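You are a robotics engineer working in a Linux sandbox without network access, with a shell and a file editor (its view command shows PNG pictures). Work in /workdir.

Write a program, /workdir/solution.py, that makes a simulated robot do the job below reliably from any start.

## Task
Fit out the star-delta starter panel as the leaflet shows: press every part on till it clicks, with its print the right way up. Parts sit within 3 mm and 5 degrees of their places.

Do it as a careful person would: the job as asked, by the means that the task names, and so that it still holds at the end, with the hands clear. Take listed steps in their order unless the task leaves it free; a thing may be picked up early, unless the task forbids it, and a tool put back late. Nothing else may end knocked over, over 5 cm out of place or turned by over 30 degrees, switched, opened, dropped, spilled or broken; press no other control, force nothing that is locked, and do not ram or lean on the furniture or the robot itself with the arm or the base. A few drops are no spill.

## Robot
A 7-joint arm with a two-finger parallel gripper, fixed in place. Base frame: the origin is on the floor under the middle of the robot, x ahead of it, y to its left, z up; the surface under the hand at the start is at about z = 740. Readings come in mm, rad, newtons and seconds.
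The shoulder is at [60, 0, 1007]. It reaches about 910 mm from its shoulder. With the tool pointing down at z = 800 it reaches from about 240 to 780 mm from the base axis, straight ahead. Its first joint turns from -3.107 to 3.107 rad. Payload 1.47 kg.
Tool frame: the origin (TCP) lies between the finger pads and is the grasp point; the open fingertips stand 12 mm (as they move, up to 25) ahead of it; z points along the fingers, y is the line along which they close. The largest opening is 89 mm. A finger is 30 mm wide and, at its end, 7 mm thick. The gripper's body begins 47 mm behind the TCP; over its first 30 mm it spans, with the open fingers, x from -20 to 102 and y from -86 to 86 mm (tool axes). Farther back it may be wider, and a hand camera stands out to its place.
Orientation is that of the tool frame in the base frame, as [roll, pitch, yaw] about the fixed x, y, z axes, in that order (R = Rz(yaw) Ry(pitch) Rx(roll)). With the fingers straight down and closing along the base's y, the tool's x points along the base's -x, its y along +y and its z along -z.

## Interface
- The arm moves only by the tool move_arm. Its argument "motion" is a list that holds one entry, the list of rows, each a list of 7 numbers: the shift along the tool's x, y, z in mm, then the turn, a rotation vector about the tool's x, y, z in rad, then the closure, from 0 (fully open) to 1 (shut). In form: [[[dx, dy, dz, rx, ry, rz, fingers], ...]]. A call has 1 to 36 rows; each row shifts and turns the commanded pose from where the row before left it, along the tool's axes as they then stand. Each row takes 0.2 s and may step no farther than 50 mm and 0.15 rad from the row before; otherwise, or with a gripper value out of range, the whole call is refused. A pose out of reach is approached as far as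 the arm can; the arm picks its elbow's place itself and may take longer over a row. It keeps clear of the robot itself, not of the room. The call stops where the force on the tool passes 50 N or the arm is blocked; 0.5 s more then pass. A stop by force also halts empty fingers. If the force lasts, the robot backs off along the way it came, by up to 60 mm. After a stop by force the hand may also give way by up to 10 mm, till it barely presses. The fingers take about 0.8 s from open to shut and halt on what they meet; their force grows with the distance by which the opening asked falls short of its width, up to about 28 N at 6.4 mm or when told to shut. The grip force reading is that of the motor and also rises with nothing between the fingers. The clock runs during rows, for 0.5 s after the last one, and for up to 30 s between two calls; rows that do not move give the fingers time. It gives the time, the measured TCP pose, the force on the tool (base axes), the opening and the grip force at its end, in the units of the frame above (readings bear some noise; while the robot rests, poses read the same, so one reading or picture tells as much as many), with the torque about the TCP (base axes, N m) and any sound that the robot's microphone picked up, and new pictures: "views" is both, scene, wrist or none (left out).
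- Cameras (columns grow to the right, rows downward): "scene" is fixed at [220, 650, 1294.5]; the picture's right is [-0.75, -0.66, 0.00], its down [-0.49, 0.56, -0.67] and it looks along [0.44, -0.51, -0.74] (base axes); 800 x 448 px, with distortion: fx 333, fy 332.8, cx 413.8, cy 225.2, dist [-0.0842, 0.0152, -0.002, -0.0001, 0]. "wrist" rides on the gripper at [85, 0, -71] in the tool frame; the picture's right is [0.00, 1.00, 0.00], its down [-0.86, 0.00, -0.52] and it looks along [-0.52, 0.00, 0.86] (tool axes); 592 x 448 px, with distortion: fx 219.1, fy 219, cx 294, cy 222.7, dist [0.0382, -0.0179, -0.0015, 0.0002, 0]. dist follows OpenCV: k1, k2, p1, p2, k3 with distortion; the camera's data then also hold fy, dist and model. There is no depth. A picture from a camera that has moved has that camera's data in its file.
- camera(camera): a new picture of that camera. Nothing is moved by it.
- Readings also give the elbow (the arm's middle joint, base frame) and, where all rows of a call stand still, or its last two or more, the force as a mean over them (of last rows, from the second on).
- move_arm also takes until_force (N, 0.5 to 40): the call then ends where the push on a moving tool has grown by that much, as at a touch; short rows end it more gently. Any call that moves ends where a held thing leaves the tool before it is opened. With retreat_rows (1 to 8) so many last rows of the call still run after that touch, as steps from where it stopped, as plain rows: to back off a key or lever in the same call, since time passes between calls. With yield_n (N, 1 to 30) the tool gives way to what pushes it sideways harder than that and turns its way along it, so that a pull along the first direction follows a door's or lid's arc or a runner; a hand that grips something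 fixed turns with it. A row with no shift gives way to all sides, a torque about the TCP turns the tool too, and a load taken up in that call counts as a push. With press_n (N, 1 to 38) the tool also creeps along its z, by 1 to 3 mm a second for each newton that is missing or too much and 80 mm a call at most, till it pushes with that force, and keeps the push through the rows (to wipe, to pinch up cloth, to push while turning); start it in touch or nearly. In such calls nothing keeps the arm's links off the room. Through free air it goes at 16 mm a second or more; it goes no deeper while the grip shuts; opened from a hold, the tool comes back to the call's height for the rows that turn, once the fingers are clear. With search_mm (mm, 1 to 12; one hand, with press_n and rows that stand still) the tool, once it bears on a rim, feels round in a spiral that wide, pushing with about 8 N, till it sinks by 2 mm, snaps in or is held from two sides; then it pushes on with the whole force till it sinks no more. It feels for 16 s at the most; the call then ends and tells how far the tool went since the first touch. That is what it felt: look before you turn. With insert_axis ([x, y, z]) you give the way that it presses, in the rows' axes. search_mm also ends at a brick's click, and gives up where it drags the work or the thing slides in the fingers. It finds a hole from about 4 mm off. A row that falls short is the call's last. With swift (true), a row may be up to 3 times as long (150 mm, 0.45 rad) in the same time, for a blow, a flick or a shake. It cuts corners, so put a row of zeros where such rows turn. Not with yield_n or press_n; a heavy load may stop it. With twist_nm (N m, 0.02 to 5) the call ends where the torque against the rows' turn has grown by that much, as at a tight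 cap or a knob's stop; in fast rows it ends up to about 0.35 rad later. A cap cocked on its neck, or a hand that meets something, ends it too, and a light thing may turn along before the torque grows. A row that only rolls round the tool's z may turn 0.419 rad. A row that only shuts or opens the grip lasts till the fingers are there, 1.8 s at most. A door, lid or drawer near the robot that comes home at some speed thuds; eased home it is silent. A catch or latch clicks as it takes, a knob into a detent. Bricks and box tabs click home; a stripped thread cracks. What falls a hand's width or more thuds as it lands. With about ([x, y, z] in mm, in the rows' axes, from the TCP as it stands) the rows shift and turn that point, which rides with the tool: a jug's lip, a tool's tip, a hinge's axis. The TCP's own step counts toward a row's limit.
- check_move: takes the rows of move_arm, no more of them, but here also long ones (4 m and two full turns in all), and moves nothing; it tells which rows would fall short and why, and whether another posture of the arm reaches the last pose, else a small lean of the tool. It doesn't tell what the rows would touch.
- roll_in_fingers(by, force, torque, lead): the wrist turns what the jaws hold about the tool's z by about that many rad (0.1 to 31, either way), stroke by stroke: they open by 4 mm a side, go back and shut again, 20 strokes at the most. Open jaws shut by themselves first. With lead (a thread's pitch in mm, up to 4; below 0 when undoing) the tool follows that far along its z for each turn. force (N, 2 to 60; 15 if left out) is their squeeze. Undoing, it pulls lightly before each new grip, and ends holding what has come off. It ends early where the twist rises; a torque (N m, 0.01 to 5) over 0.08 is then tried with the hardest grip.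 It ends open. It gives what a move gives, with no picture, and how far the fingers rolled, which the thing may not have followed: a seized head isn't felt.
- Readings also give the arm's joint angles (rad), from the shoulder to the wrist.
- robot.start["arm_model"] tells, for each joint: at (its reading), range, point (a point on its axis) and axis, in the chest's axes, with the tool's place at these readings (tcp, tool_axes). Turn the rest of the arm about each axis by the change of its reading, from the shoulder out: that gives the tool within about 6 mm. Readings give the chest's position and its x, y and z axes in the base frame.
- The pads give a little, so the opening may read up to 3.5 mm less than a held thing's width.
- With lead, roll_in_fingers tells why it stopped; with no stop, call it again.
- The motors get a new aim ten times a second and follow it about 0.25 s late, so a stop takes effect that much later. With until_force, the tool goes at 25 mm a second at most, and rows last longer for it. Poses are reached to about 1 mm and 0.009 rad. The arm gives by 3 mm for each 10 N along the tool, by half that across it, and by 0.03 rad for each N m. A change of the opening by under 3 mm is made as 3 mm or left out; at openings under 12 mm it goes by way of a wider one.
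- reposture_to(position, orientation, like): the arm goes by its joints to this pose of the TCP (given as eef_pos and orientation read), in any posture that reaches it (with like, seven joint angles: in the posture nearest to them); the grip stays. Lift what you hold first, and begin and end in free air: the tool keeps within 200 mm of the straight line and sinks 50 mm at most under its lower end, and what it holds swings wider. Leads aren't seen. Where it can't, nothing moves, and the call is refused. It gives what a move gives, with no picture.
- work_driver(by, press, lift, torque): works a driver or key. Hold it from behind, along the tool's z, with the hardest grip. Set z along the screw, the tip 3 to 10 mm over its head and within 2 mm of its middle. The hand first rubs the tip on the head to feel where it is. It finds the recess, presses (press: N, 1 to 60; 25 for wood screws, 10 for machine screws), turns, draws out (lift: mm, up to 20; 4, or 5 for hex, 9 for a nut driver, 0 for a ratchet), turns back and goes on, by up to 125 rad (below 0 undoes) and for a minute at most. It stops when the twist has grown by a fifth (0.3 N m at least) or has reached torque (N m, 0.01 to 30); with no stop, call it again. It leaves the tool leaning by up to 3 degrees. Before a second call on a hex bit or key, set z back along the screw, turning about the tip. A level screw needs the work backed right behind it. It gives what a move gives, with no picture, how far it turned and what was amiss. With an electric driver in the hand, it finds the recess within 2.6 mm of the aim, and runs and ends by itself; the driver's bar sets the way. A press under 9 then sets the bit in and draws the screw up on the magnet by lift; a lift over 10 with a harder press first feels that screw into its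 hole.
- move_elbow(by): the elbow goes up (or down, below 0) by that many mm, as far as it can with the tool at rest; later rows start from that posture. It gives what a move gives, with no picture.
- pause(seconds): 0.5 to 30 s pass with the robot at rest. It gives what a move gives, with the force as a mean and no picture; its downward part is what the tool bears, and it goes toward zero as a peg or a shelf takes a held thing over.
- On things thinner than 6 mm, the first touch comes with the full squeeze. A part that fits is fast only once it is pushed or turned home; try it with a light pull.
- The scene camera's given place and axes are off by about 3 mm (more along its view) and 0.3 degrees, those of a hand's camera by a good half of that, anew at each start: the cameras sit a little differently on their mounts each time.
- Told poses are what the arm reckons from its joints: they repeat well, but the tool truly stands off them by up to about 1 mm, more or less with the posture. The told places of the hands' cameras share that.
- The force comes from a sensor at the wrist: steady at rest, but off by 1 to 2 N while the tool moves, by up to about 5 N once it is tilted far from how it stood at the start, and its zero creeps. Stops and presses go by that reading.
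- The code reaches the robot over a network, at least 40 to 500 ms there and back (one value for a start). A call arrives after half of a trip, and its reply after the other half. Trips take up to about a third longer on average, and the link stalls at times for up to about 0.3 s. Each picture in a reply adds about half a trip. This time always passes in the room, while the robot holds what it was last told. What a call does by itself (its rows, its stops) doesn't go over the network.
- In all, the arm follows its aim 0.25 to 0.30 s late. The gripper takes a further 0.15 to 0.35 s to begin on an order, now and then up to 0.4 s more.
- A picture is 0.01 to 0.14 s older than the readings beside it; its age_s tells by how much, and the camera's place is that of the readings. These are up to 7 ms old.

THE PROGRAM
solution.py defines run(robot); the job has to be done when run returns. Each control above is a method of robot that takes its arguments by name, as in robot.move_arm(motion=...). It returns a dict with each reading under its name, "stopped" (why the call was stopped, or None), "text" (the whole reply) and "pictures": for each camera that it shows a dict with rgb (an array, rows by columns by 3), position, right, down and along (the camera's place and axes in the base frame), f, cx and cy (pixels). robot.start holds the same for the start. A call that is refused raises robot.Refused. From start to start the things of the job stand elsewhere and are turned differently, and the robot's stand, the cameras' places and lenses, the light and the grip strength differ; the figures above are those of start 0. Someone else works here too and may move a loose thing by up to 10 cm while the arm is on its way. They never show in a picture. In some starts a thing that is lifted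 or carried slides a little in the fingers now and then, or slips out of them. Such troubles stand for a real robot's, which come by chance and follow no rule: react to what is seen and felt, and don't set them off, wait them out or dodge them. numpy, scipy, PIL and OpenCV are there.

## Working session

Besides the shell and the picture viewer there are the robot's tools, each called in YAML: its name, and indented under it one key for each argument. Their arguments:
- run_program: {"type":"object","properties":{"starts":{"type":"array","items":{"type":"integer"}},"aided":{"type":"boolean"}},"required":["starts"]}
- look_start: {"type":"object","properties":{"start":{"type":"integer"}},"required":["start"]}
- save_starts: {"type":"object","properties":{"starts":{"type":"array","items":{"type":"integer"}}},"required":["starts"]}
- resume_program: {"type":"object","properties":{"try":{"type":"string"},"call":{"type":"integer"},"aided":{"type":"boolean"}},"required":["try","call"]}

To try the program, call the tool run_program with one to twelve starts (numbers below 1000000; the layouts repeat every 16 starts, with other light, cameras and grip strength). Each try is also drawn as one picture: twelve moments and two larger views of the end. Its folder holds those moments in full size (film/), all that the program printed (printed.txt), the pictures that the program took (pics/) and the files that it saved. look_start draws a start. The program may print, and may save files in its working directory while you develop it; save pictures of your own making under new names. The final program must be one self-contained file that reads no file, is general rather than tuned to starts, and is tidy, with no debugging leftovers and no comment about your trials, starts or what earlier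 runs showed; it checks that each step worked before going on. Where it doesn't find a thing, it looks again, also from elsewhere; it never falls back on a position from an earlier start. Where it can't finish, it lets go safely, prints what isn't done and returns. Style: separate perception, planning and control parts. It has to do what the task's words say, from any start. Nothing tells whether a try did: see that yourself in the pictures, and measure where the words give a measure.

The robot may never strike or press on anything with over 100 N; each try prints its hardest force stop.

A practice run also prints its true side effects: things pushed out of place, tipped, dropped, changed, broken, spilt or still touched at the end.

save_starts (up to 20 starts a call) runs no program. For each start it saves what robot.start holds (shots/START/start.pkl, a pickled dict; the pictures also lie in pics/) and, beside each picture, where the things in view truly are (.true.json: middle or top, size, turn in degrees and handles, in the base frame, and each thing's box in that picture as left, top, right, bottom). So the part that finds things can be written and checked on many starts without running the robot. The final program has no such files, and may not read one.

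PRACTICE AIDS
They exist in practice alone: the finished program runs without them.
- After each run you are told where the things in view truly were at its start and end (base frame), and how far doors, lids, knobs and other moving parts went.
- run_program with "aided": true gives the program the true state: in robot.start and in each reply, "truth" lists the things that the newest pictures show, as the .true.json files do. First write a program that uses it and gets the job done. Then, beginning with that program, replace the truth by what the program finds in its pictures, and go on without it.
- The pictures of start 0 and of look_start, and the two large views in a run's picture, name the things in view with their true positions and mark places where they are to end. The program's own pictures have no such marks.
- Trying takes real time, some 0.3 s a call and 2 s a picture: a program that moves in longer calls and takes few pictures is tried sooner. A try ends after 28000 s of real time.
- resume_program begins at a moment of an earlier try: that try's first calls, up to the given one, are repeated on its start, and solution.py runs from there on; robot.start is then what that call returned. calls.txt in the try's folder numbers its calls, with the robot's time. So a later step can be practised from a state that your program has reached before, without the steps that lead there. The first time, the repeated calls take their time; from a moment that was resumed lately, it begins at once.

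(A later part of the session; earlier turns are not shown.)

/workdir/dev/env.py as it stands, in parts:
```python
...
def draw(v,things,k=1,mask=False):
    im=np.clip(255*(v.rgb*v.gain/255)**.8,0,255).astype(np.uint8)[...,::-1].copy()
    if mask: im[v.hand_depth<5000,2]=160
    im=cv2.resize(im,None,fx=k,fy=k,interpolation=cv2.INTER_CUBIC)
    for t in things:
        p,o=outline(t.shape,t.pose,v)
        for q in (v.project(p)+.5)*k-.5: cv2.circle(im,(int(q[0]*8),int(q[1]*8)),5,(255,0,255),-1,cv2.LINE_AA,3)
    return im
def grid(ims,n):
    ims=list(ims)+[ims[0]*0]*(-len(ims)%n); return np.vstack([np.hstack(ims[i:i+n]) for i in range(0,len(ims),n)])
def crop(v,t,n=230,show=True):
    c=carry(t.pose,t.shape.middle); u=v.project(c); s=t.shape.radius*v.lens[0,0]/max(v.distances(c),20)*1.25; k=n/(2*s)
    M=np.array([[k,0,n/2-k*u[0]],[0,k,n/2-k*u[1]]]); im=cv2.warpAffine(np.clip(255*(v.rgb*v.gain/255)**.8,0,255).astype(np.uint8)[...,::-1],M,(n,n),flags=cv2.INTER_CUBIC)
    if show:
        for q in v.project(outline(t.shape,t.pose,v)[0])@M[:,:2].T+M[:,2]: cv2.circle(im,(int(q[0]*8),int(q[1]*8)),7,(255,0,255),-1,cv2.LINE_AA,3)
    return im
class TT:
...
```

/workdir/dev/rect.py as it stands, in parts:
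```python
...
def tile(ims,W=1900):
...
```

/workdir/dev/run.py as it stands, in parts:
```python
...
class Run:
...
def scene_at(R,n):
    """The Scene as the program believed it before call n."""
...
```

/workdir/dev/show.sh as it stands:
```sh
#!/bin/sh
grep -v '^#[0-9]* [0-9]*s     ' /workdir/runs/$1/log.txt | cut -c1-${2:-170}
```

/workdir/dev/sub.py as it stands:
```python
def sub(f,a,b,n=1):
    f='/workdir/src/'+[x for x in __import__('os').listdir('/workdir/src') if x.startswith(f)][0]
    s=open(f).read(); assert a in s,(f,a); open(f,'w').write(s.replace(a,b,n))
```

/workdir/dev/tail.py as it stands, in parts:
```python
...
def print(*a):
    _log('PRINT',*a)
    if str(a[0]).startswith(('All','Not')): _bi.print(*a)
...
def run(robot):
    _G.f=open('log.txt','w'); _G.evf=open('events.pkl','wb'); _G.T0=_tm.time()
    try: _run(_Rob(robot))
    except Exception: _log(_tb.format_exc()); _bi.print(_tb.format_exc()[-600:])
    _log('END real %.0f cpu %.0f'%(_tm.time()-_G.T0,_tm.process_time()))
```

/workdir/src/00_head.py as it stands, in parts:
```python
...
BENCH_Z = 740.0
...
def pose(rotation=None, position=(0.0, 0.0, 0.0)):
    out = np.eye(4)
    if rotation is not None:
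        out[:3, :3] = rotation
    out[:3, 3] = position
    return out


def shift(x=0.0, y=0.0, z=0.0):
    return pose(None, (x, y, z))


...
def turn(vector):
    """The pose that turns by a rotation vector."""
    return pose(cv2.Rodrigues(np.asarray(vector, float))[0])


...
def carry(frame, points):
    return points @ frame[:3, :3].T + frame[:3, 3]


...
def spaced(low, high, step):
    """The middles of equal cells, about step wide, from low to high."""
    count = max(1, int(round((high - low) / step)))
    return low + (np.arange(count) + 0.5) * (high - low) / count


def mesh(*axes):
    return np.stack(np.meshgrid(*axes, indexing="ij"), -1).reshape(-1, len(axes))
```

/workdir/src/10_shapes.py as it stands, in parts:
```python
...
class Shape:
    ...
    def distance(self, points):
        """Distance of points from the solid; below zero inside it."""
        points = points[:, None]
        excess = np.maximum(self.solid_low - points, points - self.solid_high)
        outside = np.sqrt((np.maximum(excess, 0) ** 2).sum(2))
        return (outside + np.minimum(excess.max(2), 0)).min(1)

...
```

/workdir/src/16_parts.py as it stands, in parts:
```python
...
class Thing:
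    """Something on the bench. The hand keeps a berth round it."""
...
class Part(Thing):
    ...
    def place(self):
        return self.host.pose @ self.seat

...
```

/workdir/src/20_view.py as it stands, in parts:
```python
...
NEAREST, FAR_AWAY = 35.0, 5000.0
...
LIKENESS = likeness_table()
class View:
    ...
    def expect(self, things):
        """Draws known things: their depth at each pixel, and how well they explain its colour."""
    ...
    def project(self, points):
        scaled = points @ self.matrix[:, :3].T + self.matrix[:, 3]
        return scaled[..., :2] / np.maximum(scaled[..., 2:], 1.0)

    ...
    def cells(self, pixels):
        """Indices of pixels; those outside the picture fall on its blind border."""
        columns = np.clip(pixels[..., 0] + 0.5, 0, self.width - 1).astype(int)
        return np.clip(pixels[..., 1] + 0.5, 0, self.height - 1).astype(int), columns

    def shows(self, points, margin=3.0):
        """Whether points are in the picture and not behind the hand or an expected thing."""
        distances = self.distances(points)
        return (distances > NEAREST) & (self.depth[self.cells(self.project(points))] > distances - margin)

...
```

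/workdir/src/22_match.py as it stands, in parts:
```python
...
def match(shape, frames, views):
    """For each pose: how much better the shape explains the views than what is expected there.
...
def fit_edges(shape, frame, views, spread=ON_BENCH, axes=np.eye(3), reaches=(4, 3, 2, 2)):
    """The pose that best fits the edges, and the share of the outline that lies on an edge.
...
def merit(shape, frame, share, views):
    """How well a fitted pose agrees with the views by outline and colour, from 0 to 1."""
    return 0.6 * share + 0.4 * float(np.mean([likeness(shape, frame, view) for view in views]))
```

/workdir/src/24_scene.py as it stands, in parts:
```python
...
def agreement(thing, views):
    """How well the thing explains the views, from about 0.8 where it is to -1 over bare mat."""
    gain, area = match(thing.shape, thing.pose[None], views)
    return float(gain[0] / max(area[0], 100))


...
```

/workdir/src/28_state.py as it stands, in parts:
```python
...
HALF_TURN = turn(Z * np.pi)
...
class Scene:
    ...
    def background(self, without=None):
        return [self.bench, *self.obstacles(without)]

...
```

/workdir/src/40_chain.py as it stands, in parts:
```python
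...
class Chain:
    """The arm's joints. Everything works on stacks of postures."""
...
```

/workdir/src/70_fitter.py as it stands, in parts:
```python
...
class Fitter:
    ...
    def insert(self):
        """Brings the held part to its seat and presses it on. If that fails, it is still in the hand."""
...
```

```bash
cd /workdir && python - <<'EOF'
import sys; sys.path.insert(0,'/workdir/dev')
from sub import sub
sub('22','''    sides = np.abs(shape.face_normal[used] @ frames[0, 2, :3]) < 0.5
''','''    sides = np.abs(frames[:, 2, :3] @ np.float32(shape.face_normal[used].T)) < 0.5
''')
EOF
cat > src/25_fallen.py <<'EOF'


# ======================================================================
# Perception: a part that has fallen, and may lie any way on anything
# ======================================================================

ANY_WAY = np.array([6.0, 6.0, 6.0, 0.2, 0.2, 0.2])
FALL_RANGE = 210.0


@cache
def all_turns():
    """Turns about 20 degrees apart, but for those a half turn about z away."""
    heights = spaced(-1, 1, 0.018)
    angles = np.c_[2.4 * np.arange(len(heights)), np.arccos(heights)]
    angles = [(*pair, yaw) for pair in angles for yaw in spaced(0, np.pi, 0.35)]
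    return np.array([pose(rotation) for rotation in Rotation.from_euler("ZYZ", angles).as_matrix()])


def likely_middles(shape, point, views, count):
    """Places near a point where all views show the shape's paints rather than what is expected."""
    offsets = np.arange(-FALL_RANGE, FALL_RANGE, 6)
    points = mesh(point[0] + offsets, point[1] + offsets, BENCH_Z + np.arange(shape.size.min() / 2, 140, 6))
    paints = LIKENESS[np.unique(shape.face_paint)].max((0, 1))
    total, seen = np.zeros(len(points)), np.zeros(len(points))
    for view in views:
        blur = 0.22 * np.median(shape.size) * view.lens[0, 0] / np.linalg.norm(view.eye - point)
        odd = cv2.GaussianBlur((paints[view.codes] - view.explained) * (view.hand_depth == FAR_AWAY), (0, 0), blur)
        shown = view.shows(points, 0)
        total += shown * odd[view.cells(view.project(points))]
        seen += shown
    scores, middles = total / (seen + 1), []
    for _ in range(count):
        middles.append(points[scores.argmax()])
        scores[np.linalg.norm((points - middles[-1]) / (1, 1, 1.5), axis=1) < 0.45 * shape.radius] = -np.inf
    return np.array(middles)


def jiggled(shape, frames, views, steps):
    """Each pose after random trials, by ever smaller steps in mm, to match better; and its gain."""
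    random = np.random.default_rng(0)
    for step in steps:
        moves = step * random.normal(size=(len(frames), 32, 6)) * np.linspace(0, 1, 32)[:, None]
        changes = np.tile(np.eye(4), (moves.size // 6, 1, 1))
        changes[:, :3, :3] = Rotation.from_rotvec(moves[..., 3:].reshape(-1, 3) * 1.4 / shape.radius).as_matrix()
        changes[:, :3, 3] = moves[..., :3].reshape(-1, 3) + shape.middle - changes[:, :3, :3] @ shape.middle
        trials = frames[:, None] @ changes.reshape(len(frames), -1, 4, 4)
        gains = gains_of(shape, trials.reshape(-1, 4, 4), views).reshape(len(frames), -1)
        frames = trials[np.arange(len(frames)), gains.argmax(1)]
    return frames, gains.max(1)


def unlike_best(shape, frames, gains, count):
    """The best poses that differ from each other."""
    corners = mesh(*zip(shape.least, shape.most)) @ frames[:, :3, :3].transpose(0, 2, 1) + frames[:, None, :3, 3]
    gains, chosen = gains.copy(), []
    while len(chosen) < count and np.isfinite(gains.max()):
        chosen.append(gains.argmax())
        gains[np.linalg.norm(corners - corners[chosen[-1]], axis=2).max(1) < 0.3 * shape.radius] = -np.inf
    return frames[chosen]


def plausibility(shape, frame, share, known, views):
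    """The merit of a pose, less where it would float or be inside a known thing."""
    points = carry(frame, shape.face_point)
    gap = min(thing.shape.distance(carry(inverse(thing.pose), points)).min() for thing in known)
    return (merit(shape, frame, share, views) + 0.3 * agreement(Thing("", shape, frame), views)
            - 0.04 * max(-gap - 2, gap - 4, 0))


def find_fallen(shape, point, known, views):
    """The most plausible pose of a shape near a point, and its plausibility."""
    for view in views:
        view.expect(known)
    middles = likely_middles(shape, point, views, 12)
    frames = np.tile(all_turns() @ shift(*-shape.middle), (len(middles), 1, 1, 1))
    frames[..., :3, 3] += middles[:, None]
    frames = np.concatenate([unlike_best(shape, each, gains_of(shape, each, views), 12) for each in frames])
    frames, gains = jiggled(shape, frames, views, shape.radius * np.array([0.2, 0.17, 0.14, 0.12]))
    frames = unlike_best(shape, frames, gains, 24)
    frames, gains = jiggled(shape, np.concatenate([frames, frames @ HALF_TURN]), views, np.geomspace(5, 1, 10))
    fits = [fit_edges(shape, frame, views, ANY_WAY, reaches=(5, 4, 3, 2, 2))
            for frame in unlike_best(shape, frames, gains, 16)]
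    return max(((frame, plausibility(shape, frame, share, known, views)) for frame, share in fits),
               key=lambda fit: fit[1])
EOF
python - <<'EOF'
import sys; sys.path.insert(0,'/workdir/dev')
from sub import sub
sub('22','''def best_of(shape, frame, moves, views):''','''def gains_of(shape, frames, views):
    return np.concatenate([match(shape, frames[k:k + 200], views)[0] for k in range(0, len(frames), 200)])


def best_of(shape, frame, moves, views):''')
sub('22','''    gains = np.concatenate([match(shape, frames[k:k + 200], views)[0] for k in range(0, len(frames), 200)])
    return frames[gains''','''    gains = gains_of(shape, frames, views)
    return frames[gains''')
sub('28','HALF_TURN = turn(Z * np.pi)\n','')
sub('00','''def inverse(frame):''','''HALF_TURN = turn(Z * np.pi)


def inverse(frame):''')
EOF
cat > dev/k7.py <<'EOF'
exec(open('/workdir/dev/run.py').read())
ims=[]
for name,a,b,who,gone in (('012_start7',410,417,9,[]),('012_start13',499,506,10,[]),('012_start13',229,234,4,[]),('012_start6',382,387,10,[12]),('012_start6',382,387,12,[10]),('012_start10',260,263,5,[]),('012_start6',693,699,16,[])):
    R=Run(name); S=scene_at(R,a); pt=np.r_[R.L[a-1][2]['eef_pos'][:2],760]
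    for k in [who]+gone: S.parts[k].pose=None
    ns=[n for n in R.file if a<n<=b and R.L.get(n+1,[0])[0]!='reposture_to'][-3:]; V=[R.view(n) for n in ns]; p=S.parts[who]
    t=time.time(); T,q=find_fallen(p.shape,pt,S.background(),V); print(name,ns,p.name,'%.2f'%q,carry(T,p.shape.middle).round(),T[2,:3],'%.1fs'%(time.time()-t))
    ims+=[crop(v,TT(p.shape,T),190) for v in V]
cv2.imwrite('/workdir/v/k7.png',grid(ims,9))
EOF
python dev/k7.py
```

```text
012_start7 [413, 414, 417] main contactor 1.03 [413. 167. 786.] [-0.98  0.02 -0.19] 1.9s
012_start13 [502, 503, 506] delta contactor 0.90 [355. 102. 789.] [ 0.   -0.02  1.  ] 1.9s
012_start13 [230, 231, 234] left end stop 1.01 [546. 111. 749.] [-0.98 -0.2  -0.05] 1.7s
012_start6 [385, 386, 387] delta contactor 1.09 [ 574. -288.  762.] [-1. -0.  0.] 2.0s
012_start6 [385, 386, 387] overload relay 0.97 [ 673. -288.  761.] [1.   0.01 0.01] 1.7s
012_start10 [261, 262, 263] right end stop 1.10 [628. 164. 753.] [ 0.96 -0.27  0.09] 1.6s
012_start6 [695, 696, 697] auxiliary block 0.31 [440.  46. 756.] [-0.11 -0.28  0.96] 1.5s
```

View /workdir/v/k7.png

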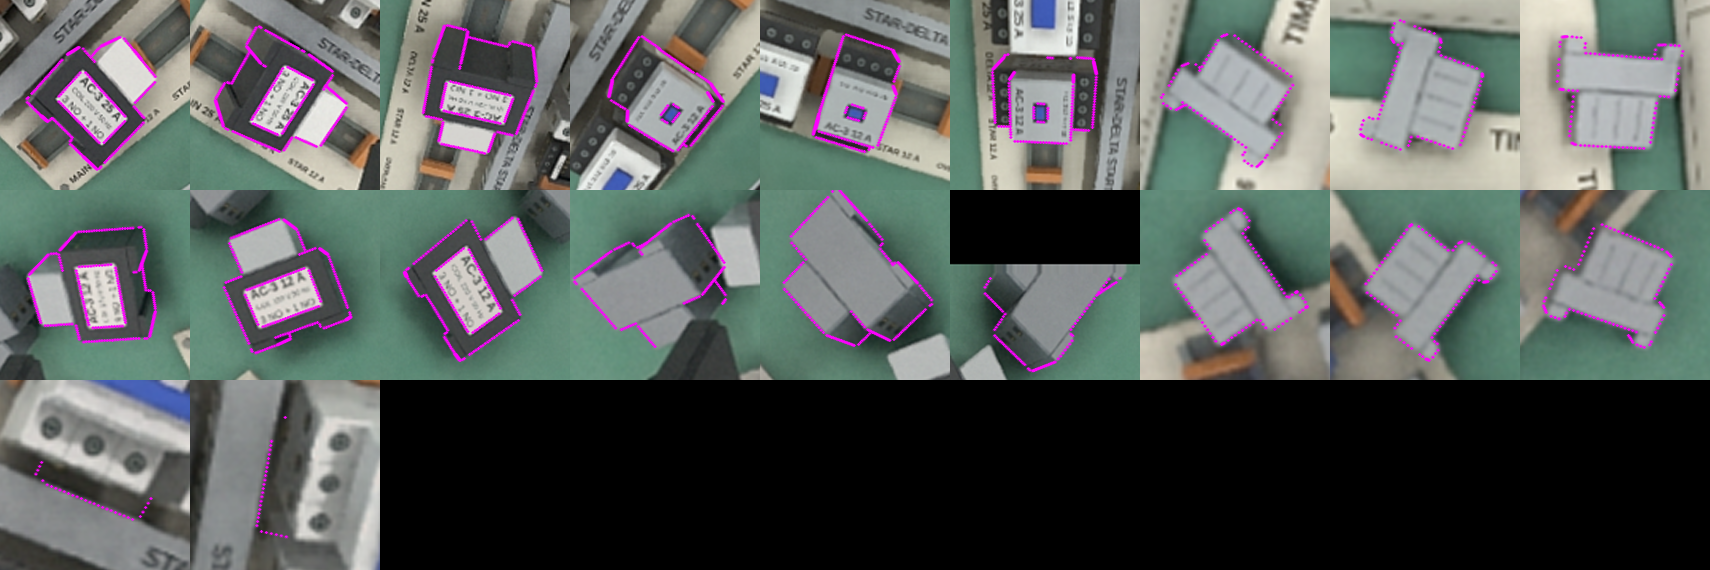

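```bash
cd /workdir; sh dev/show.sh 012_start6 150 | awk -F'[# ]' '$2>=693 && $2<=730' | grep -v SWING | head; cat > dev/k8.py <<'EOF'
exec(open('/workdir/dev/run.py').read())
R=Run('012_start6'); S=scene_at(R,693); S.parts[16].pose=None
ns=[n for n in R.file if 693<n<=699]; V=[R.view(n) for n in ns]; pt=np.r_[R.L[692][2]['eef_pos'][:2],760]
for v in V: v.expect(S.background())
M=likely_middles(S.parts[16].shape,pt,V,12); print(ns,M.round())
ims=[]
for v in V[:3]:
    im=draw(v,[])[:330]
    for q in v.project(M): cv2.circle(im,(int(q[0]),int(q[1])),3,(255,0,255))
    ims.append(im)
cv2.imwrite('/workdir/v/k8.png',grid(ims,3))
EOF
python dev/k8.py | tr '\n' ' '
```

```text
#693 1752s PRINT A step is given up: the auxiliary block slipped out.
#696 1761s FIND [('auxiliary block', ([302.0, 341.0, 760.0], [0.0, -1.0, -0.0]))]
#696 1761s TAKE auxiliary block up[0. 0. 1.] w 44.0 axis 0 tilt 40 at [302. 341. 760.]
#697 1768s REVIEW auxiliary block q0.80 d2.6;
#700 1775s GRIP auxiliary block q0.62 d1.7 err [0.2 0.4 0.1]
#701 1777s SETDOWN auxiliary block False
#711 1797s TAKE auxiliary block MOUNT w 40.0 axis 1 tilt 0 at [383. 270. 756.]
#712 1802s REVIEW auxiliary block q0.86 d1.2;
#712 1802s INK auxiliary block -0.62 FLIP
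#712 1802s REPLAN
[694, 695, 696, 697] [[318. 315. 786.]  [324. 303. 804.]  [306. 321. 774.]  [438.  27. 762.]  [438. -21. 762.]  [438.  33. 786.]  [438.  -9. 780.]  [432.  57. 780.]  [438.  57. 756.]  [432.  69. 798.]  [432.  33. 810.]  [432.  51. 804.]] 
```

View /workdir/v/k8.png

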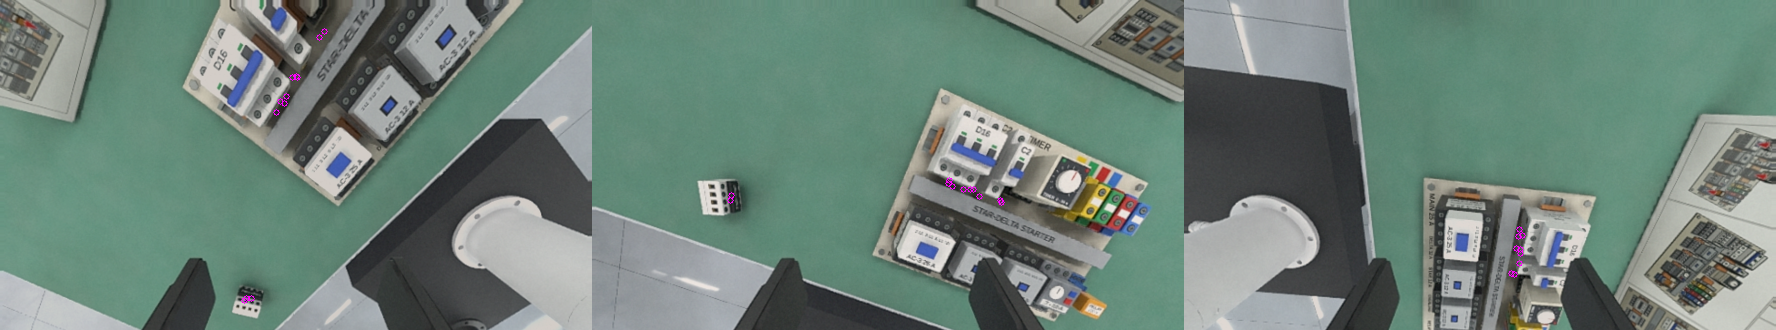

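```bash
cd /workdir && python - <<'EOF'
exec(open('/workdir/dev/run.py').read())
R=Run('012_start12'); st=R.L[0][2]; print([k for k in st]); print(st['pictures']['scene']['position']); ch=Chain(st)
for n in (228,229,232,235):
    r=R.L[n][2]; q=np.array(r['joint angles']); T,P,_=ch.place(q[None]); print(n,q,'elbow',r['elbow'],'wrist',P[0,5].round(),'tool z',T[0,:3,2],'x',T[0,:3,0])
print(R.L[229][2]['text'][-400:])
for s in range(6,14): print(Run(f'012_start{s}').L[0][2]['pictures']['scene']['position'],end=' ')
EOF
grep -h -c "arm was blocked" runs/01[12]_start*/log.txt | tr '\n' ' '; ls runs/012_start12/film | head -20
```

```text
['stopped', 'text', 'time_s', 'eef_pos', 'orientation', 'ft_force', 'moment', 'finger_gap', 'grasp_force', 'joint angles', 'elbow', 'chest position', 'chest axes', 'pictures', 'arm_model']
[ 400.  500. 1459.]
228 [ 1.65  0.96 -0.09  0.96 -0.41  1.46 -1.06] elbow [42.9, 269.0, 1132.1] wrist [  37.  618. 1088.] tool z [ 0.46 -0.19 -0.87] x [-0.8   0.34 -0.5 ]
229 [ 1.87  0.89 -0.25  1.05 -0.52  1.68  0.91] elbow [-4.0, 251.0, 1153.0] wrist [ -43.  598. 1107.] tool z [ 0.68 -0.31 -0.66] x [0.58 0.78 0.24]
232 [ 1.88  0.86 -0.29  0.98 -0.55  1.74  0.95] elbow [-4.0, 247.0, 1160.0] wrist [ -46.  596. 1152.] tool z [ 0.71 -0.28 -0.65] x [0.6  0.72 0.34]
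235 [ 1.7   0.55 -0.17  2.33 -0.08 -0.78  0.13] elbow [43.0, 196.2, 1230.1] wrist [ 72. 361. 922.] tool z [-0.    0.86 -0.51] x [0.   0.51 0.86]
sp_force: 27.8
joint angles: [1.871, 0.887, -0.253, 1.054, -0.515, 1.679, 0.908]
elbow: [-4.0, 251.0, 1153.0]
joints allow a turn about the tool's z of: [0.0, -4.014]
chest position: [-0.1, 0.3, 1006.9]
chest axes: [[1.0, 0.0, 0.0], [0.0, 1.0, -0.0001], [0.0, 0.0001, 1.0]]
stops so far: 1
stopped in row 19: the arm was blocked (arm near the robot's body); the commanded pose is now the measured one
[ 220.  -500.  1454.5] [ 400.   500.  1454.5] [ 400.   650.  1454.5] [ 220.   500.  1294.5] [  50.   650.  1294.5] [  50.   650.  1294.5] [ 400.  500. 1459.] [  50.   650.  1294.5] 0 0 0 0 0 0 0 0 2 0 0 0 0 0 00_0s.png
01_37s.png
02_97s.png
03_147s.png
04_210s.png
05_301s.png
06_429s.png
07_599s.png
08_824s.png
09_966s.png
10_1132s.png
11_1298s.png
```

```bash
cd /workdir && wc -l src/*.py && ls runs | tail -30
```

```text
   126 src/00_head.py
   139 src/10_shapes.py
    80 src/12_models.py
    29 src/13_lettering.py
    32 src/14_hand.py
   115 src/16_parts.py
   176 src/20_view.py
   210 src/22_match.py
   154 src/24_scene.py
    85 src/25_fallen.py
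    17 src/26_print.py
    56 src/27_slide.py
   129 src/28_state.py
    58 src/40_chain.py
    62 src/42_room.py
   106 src/44_grasps.py
   296 src/46_planner.py
    27 src/48_lookouts.py
   102 src/60_arm.py
   380 src/70_fitter.py
  2379 total
007_start3
007_start4
007_start5
007_start6
007_start7
008_start10
008_start11
008_start12
008_start13
008_start14
008_start15
008_start8
008_start9
009_start0
009_start5
010_start0
011_start0
011_start1
011_start2
011_start3
011_start4
011_start5
012_start10
012_start11
012_start12
012_start13
012_start6
012_start7
012_start8
012_start9
```

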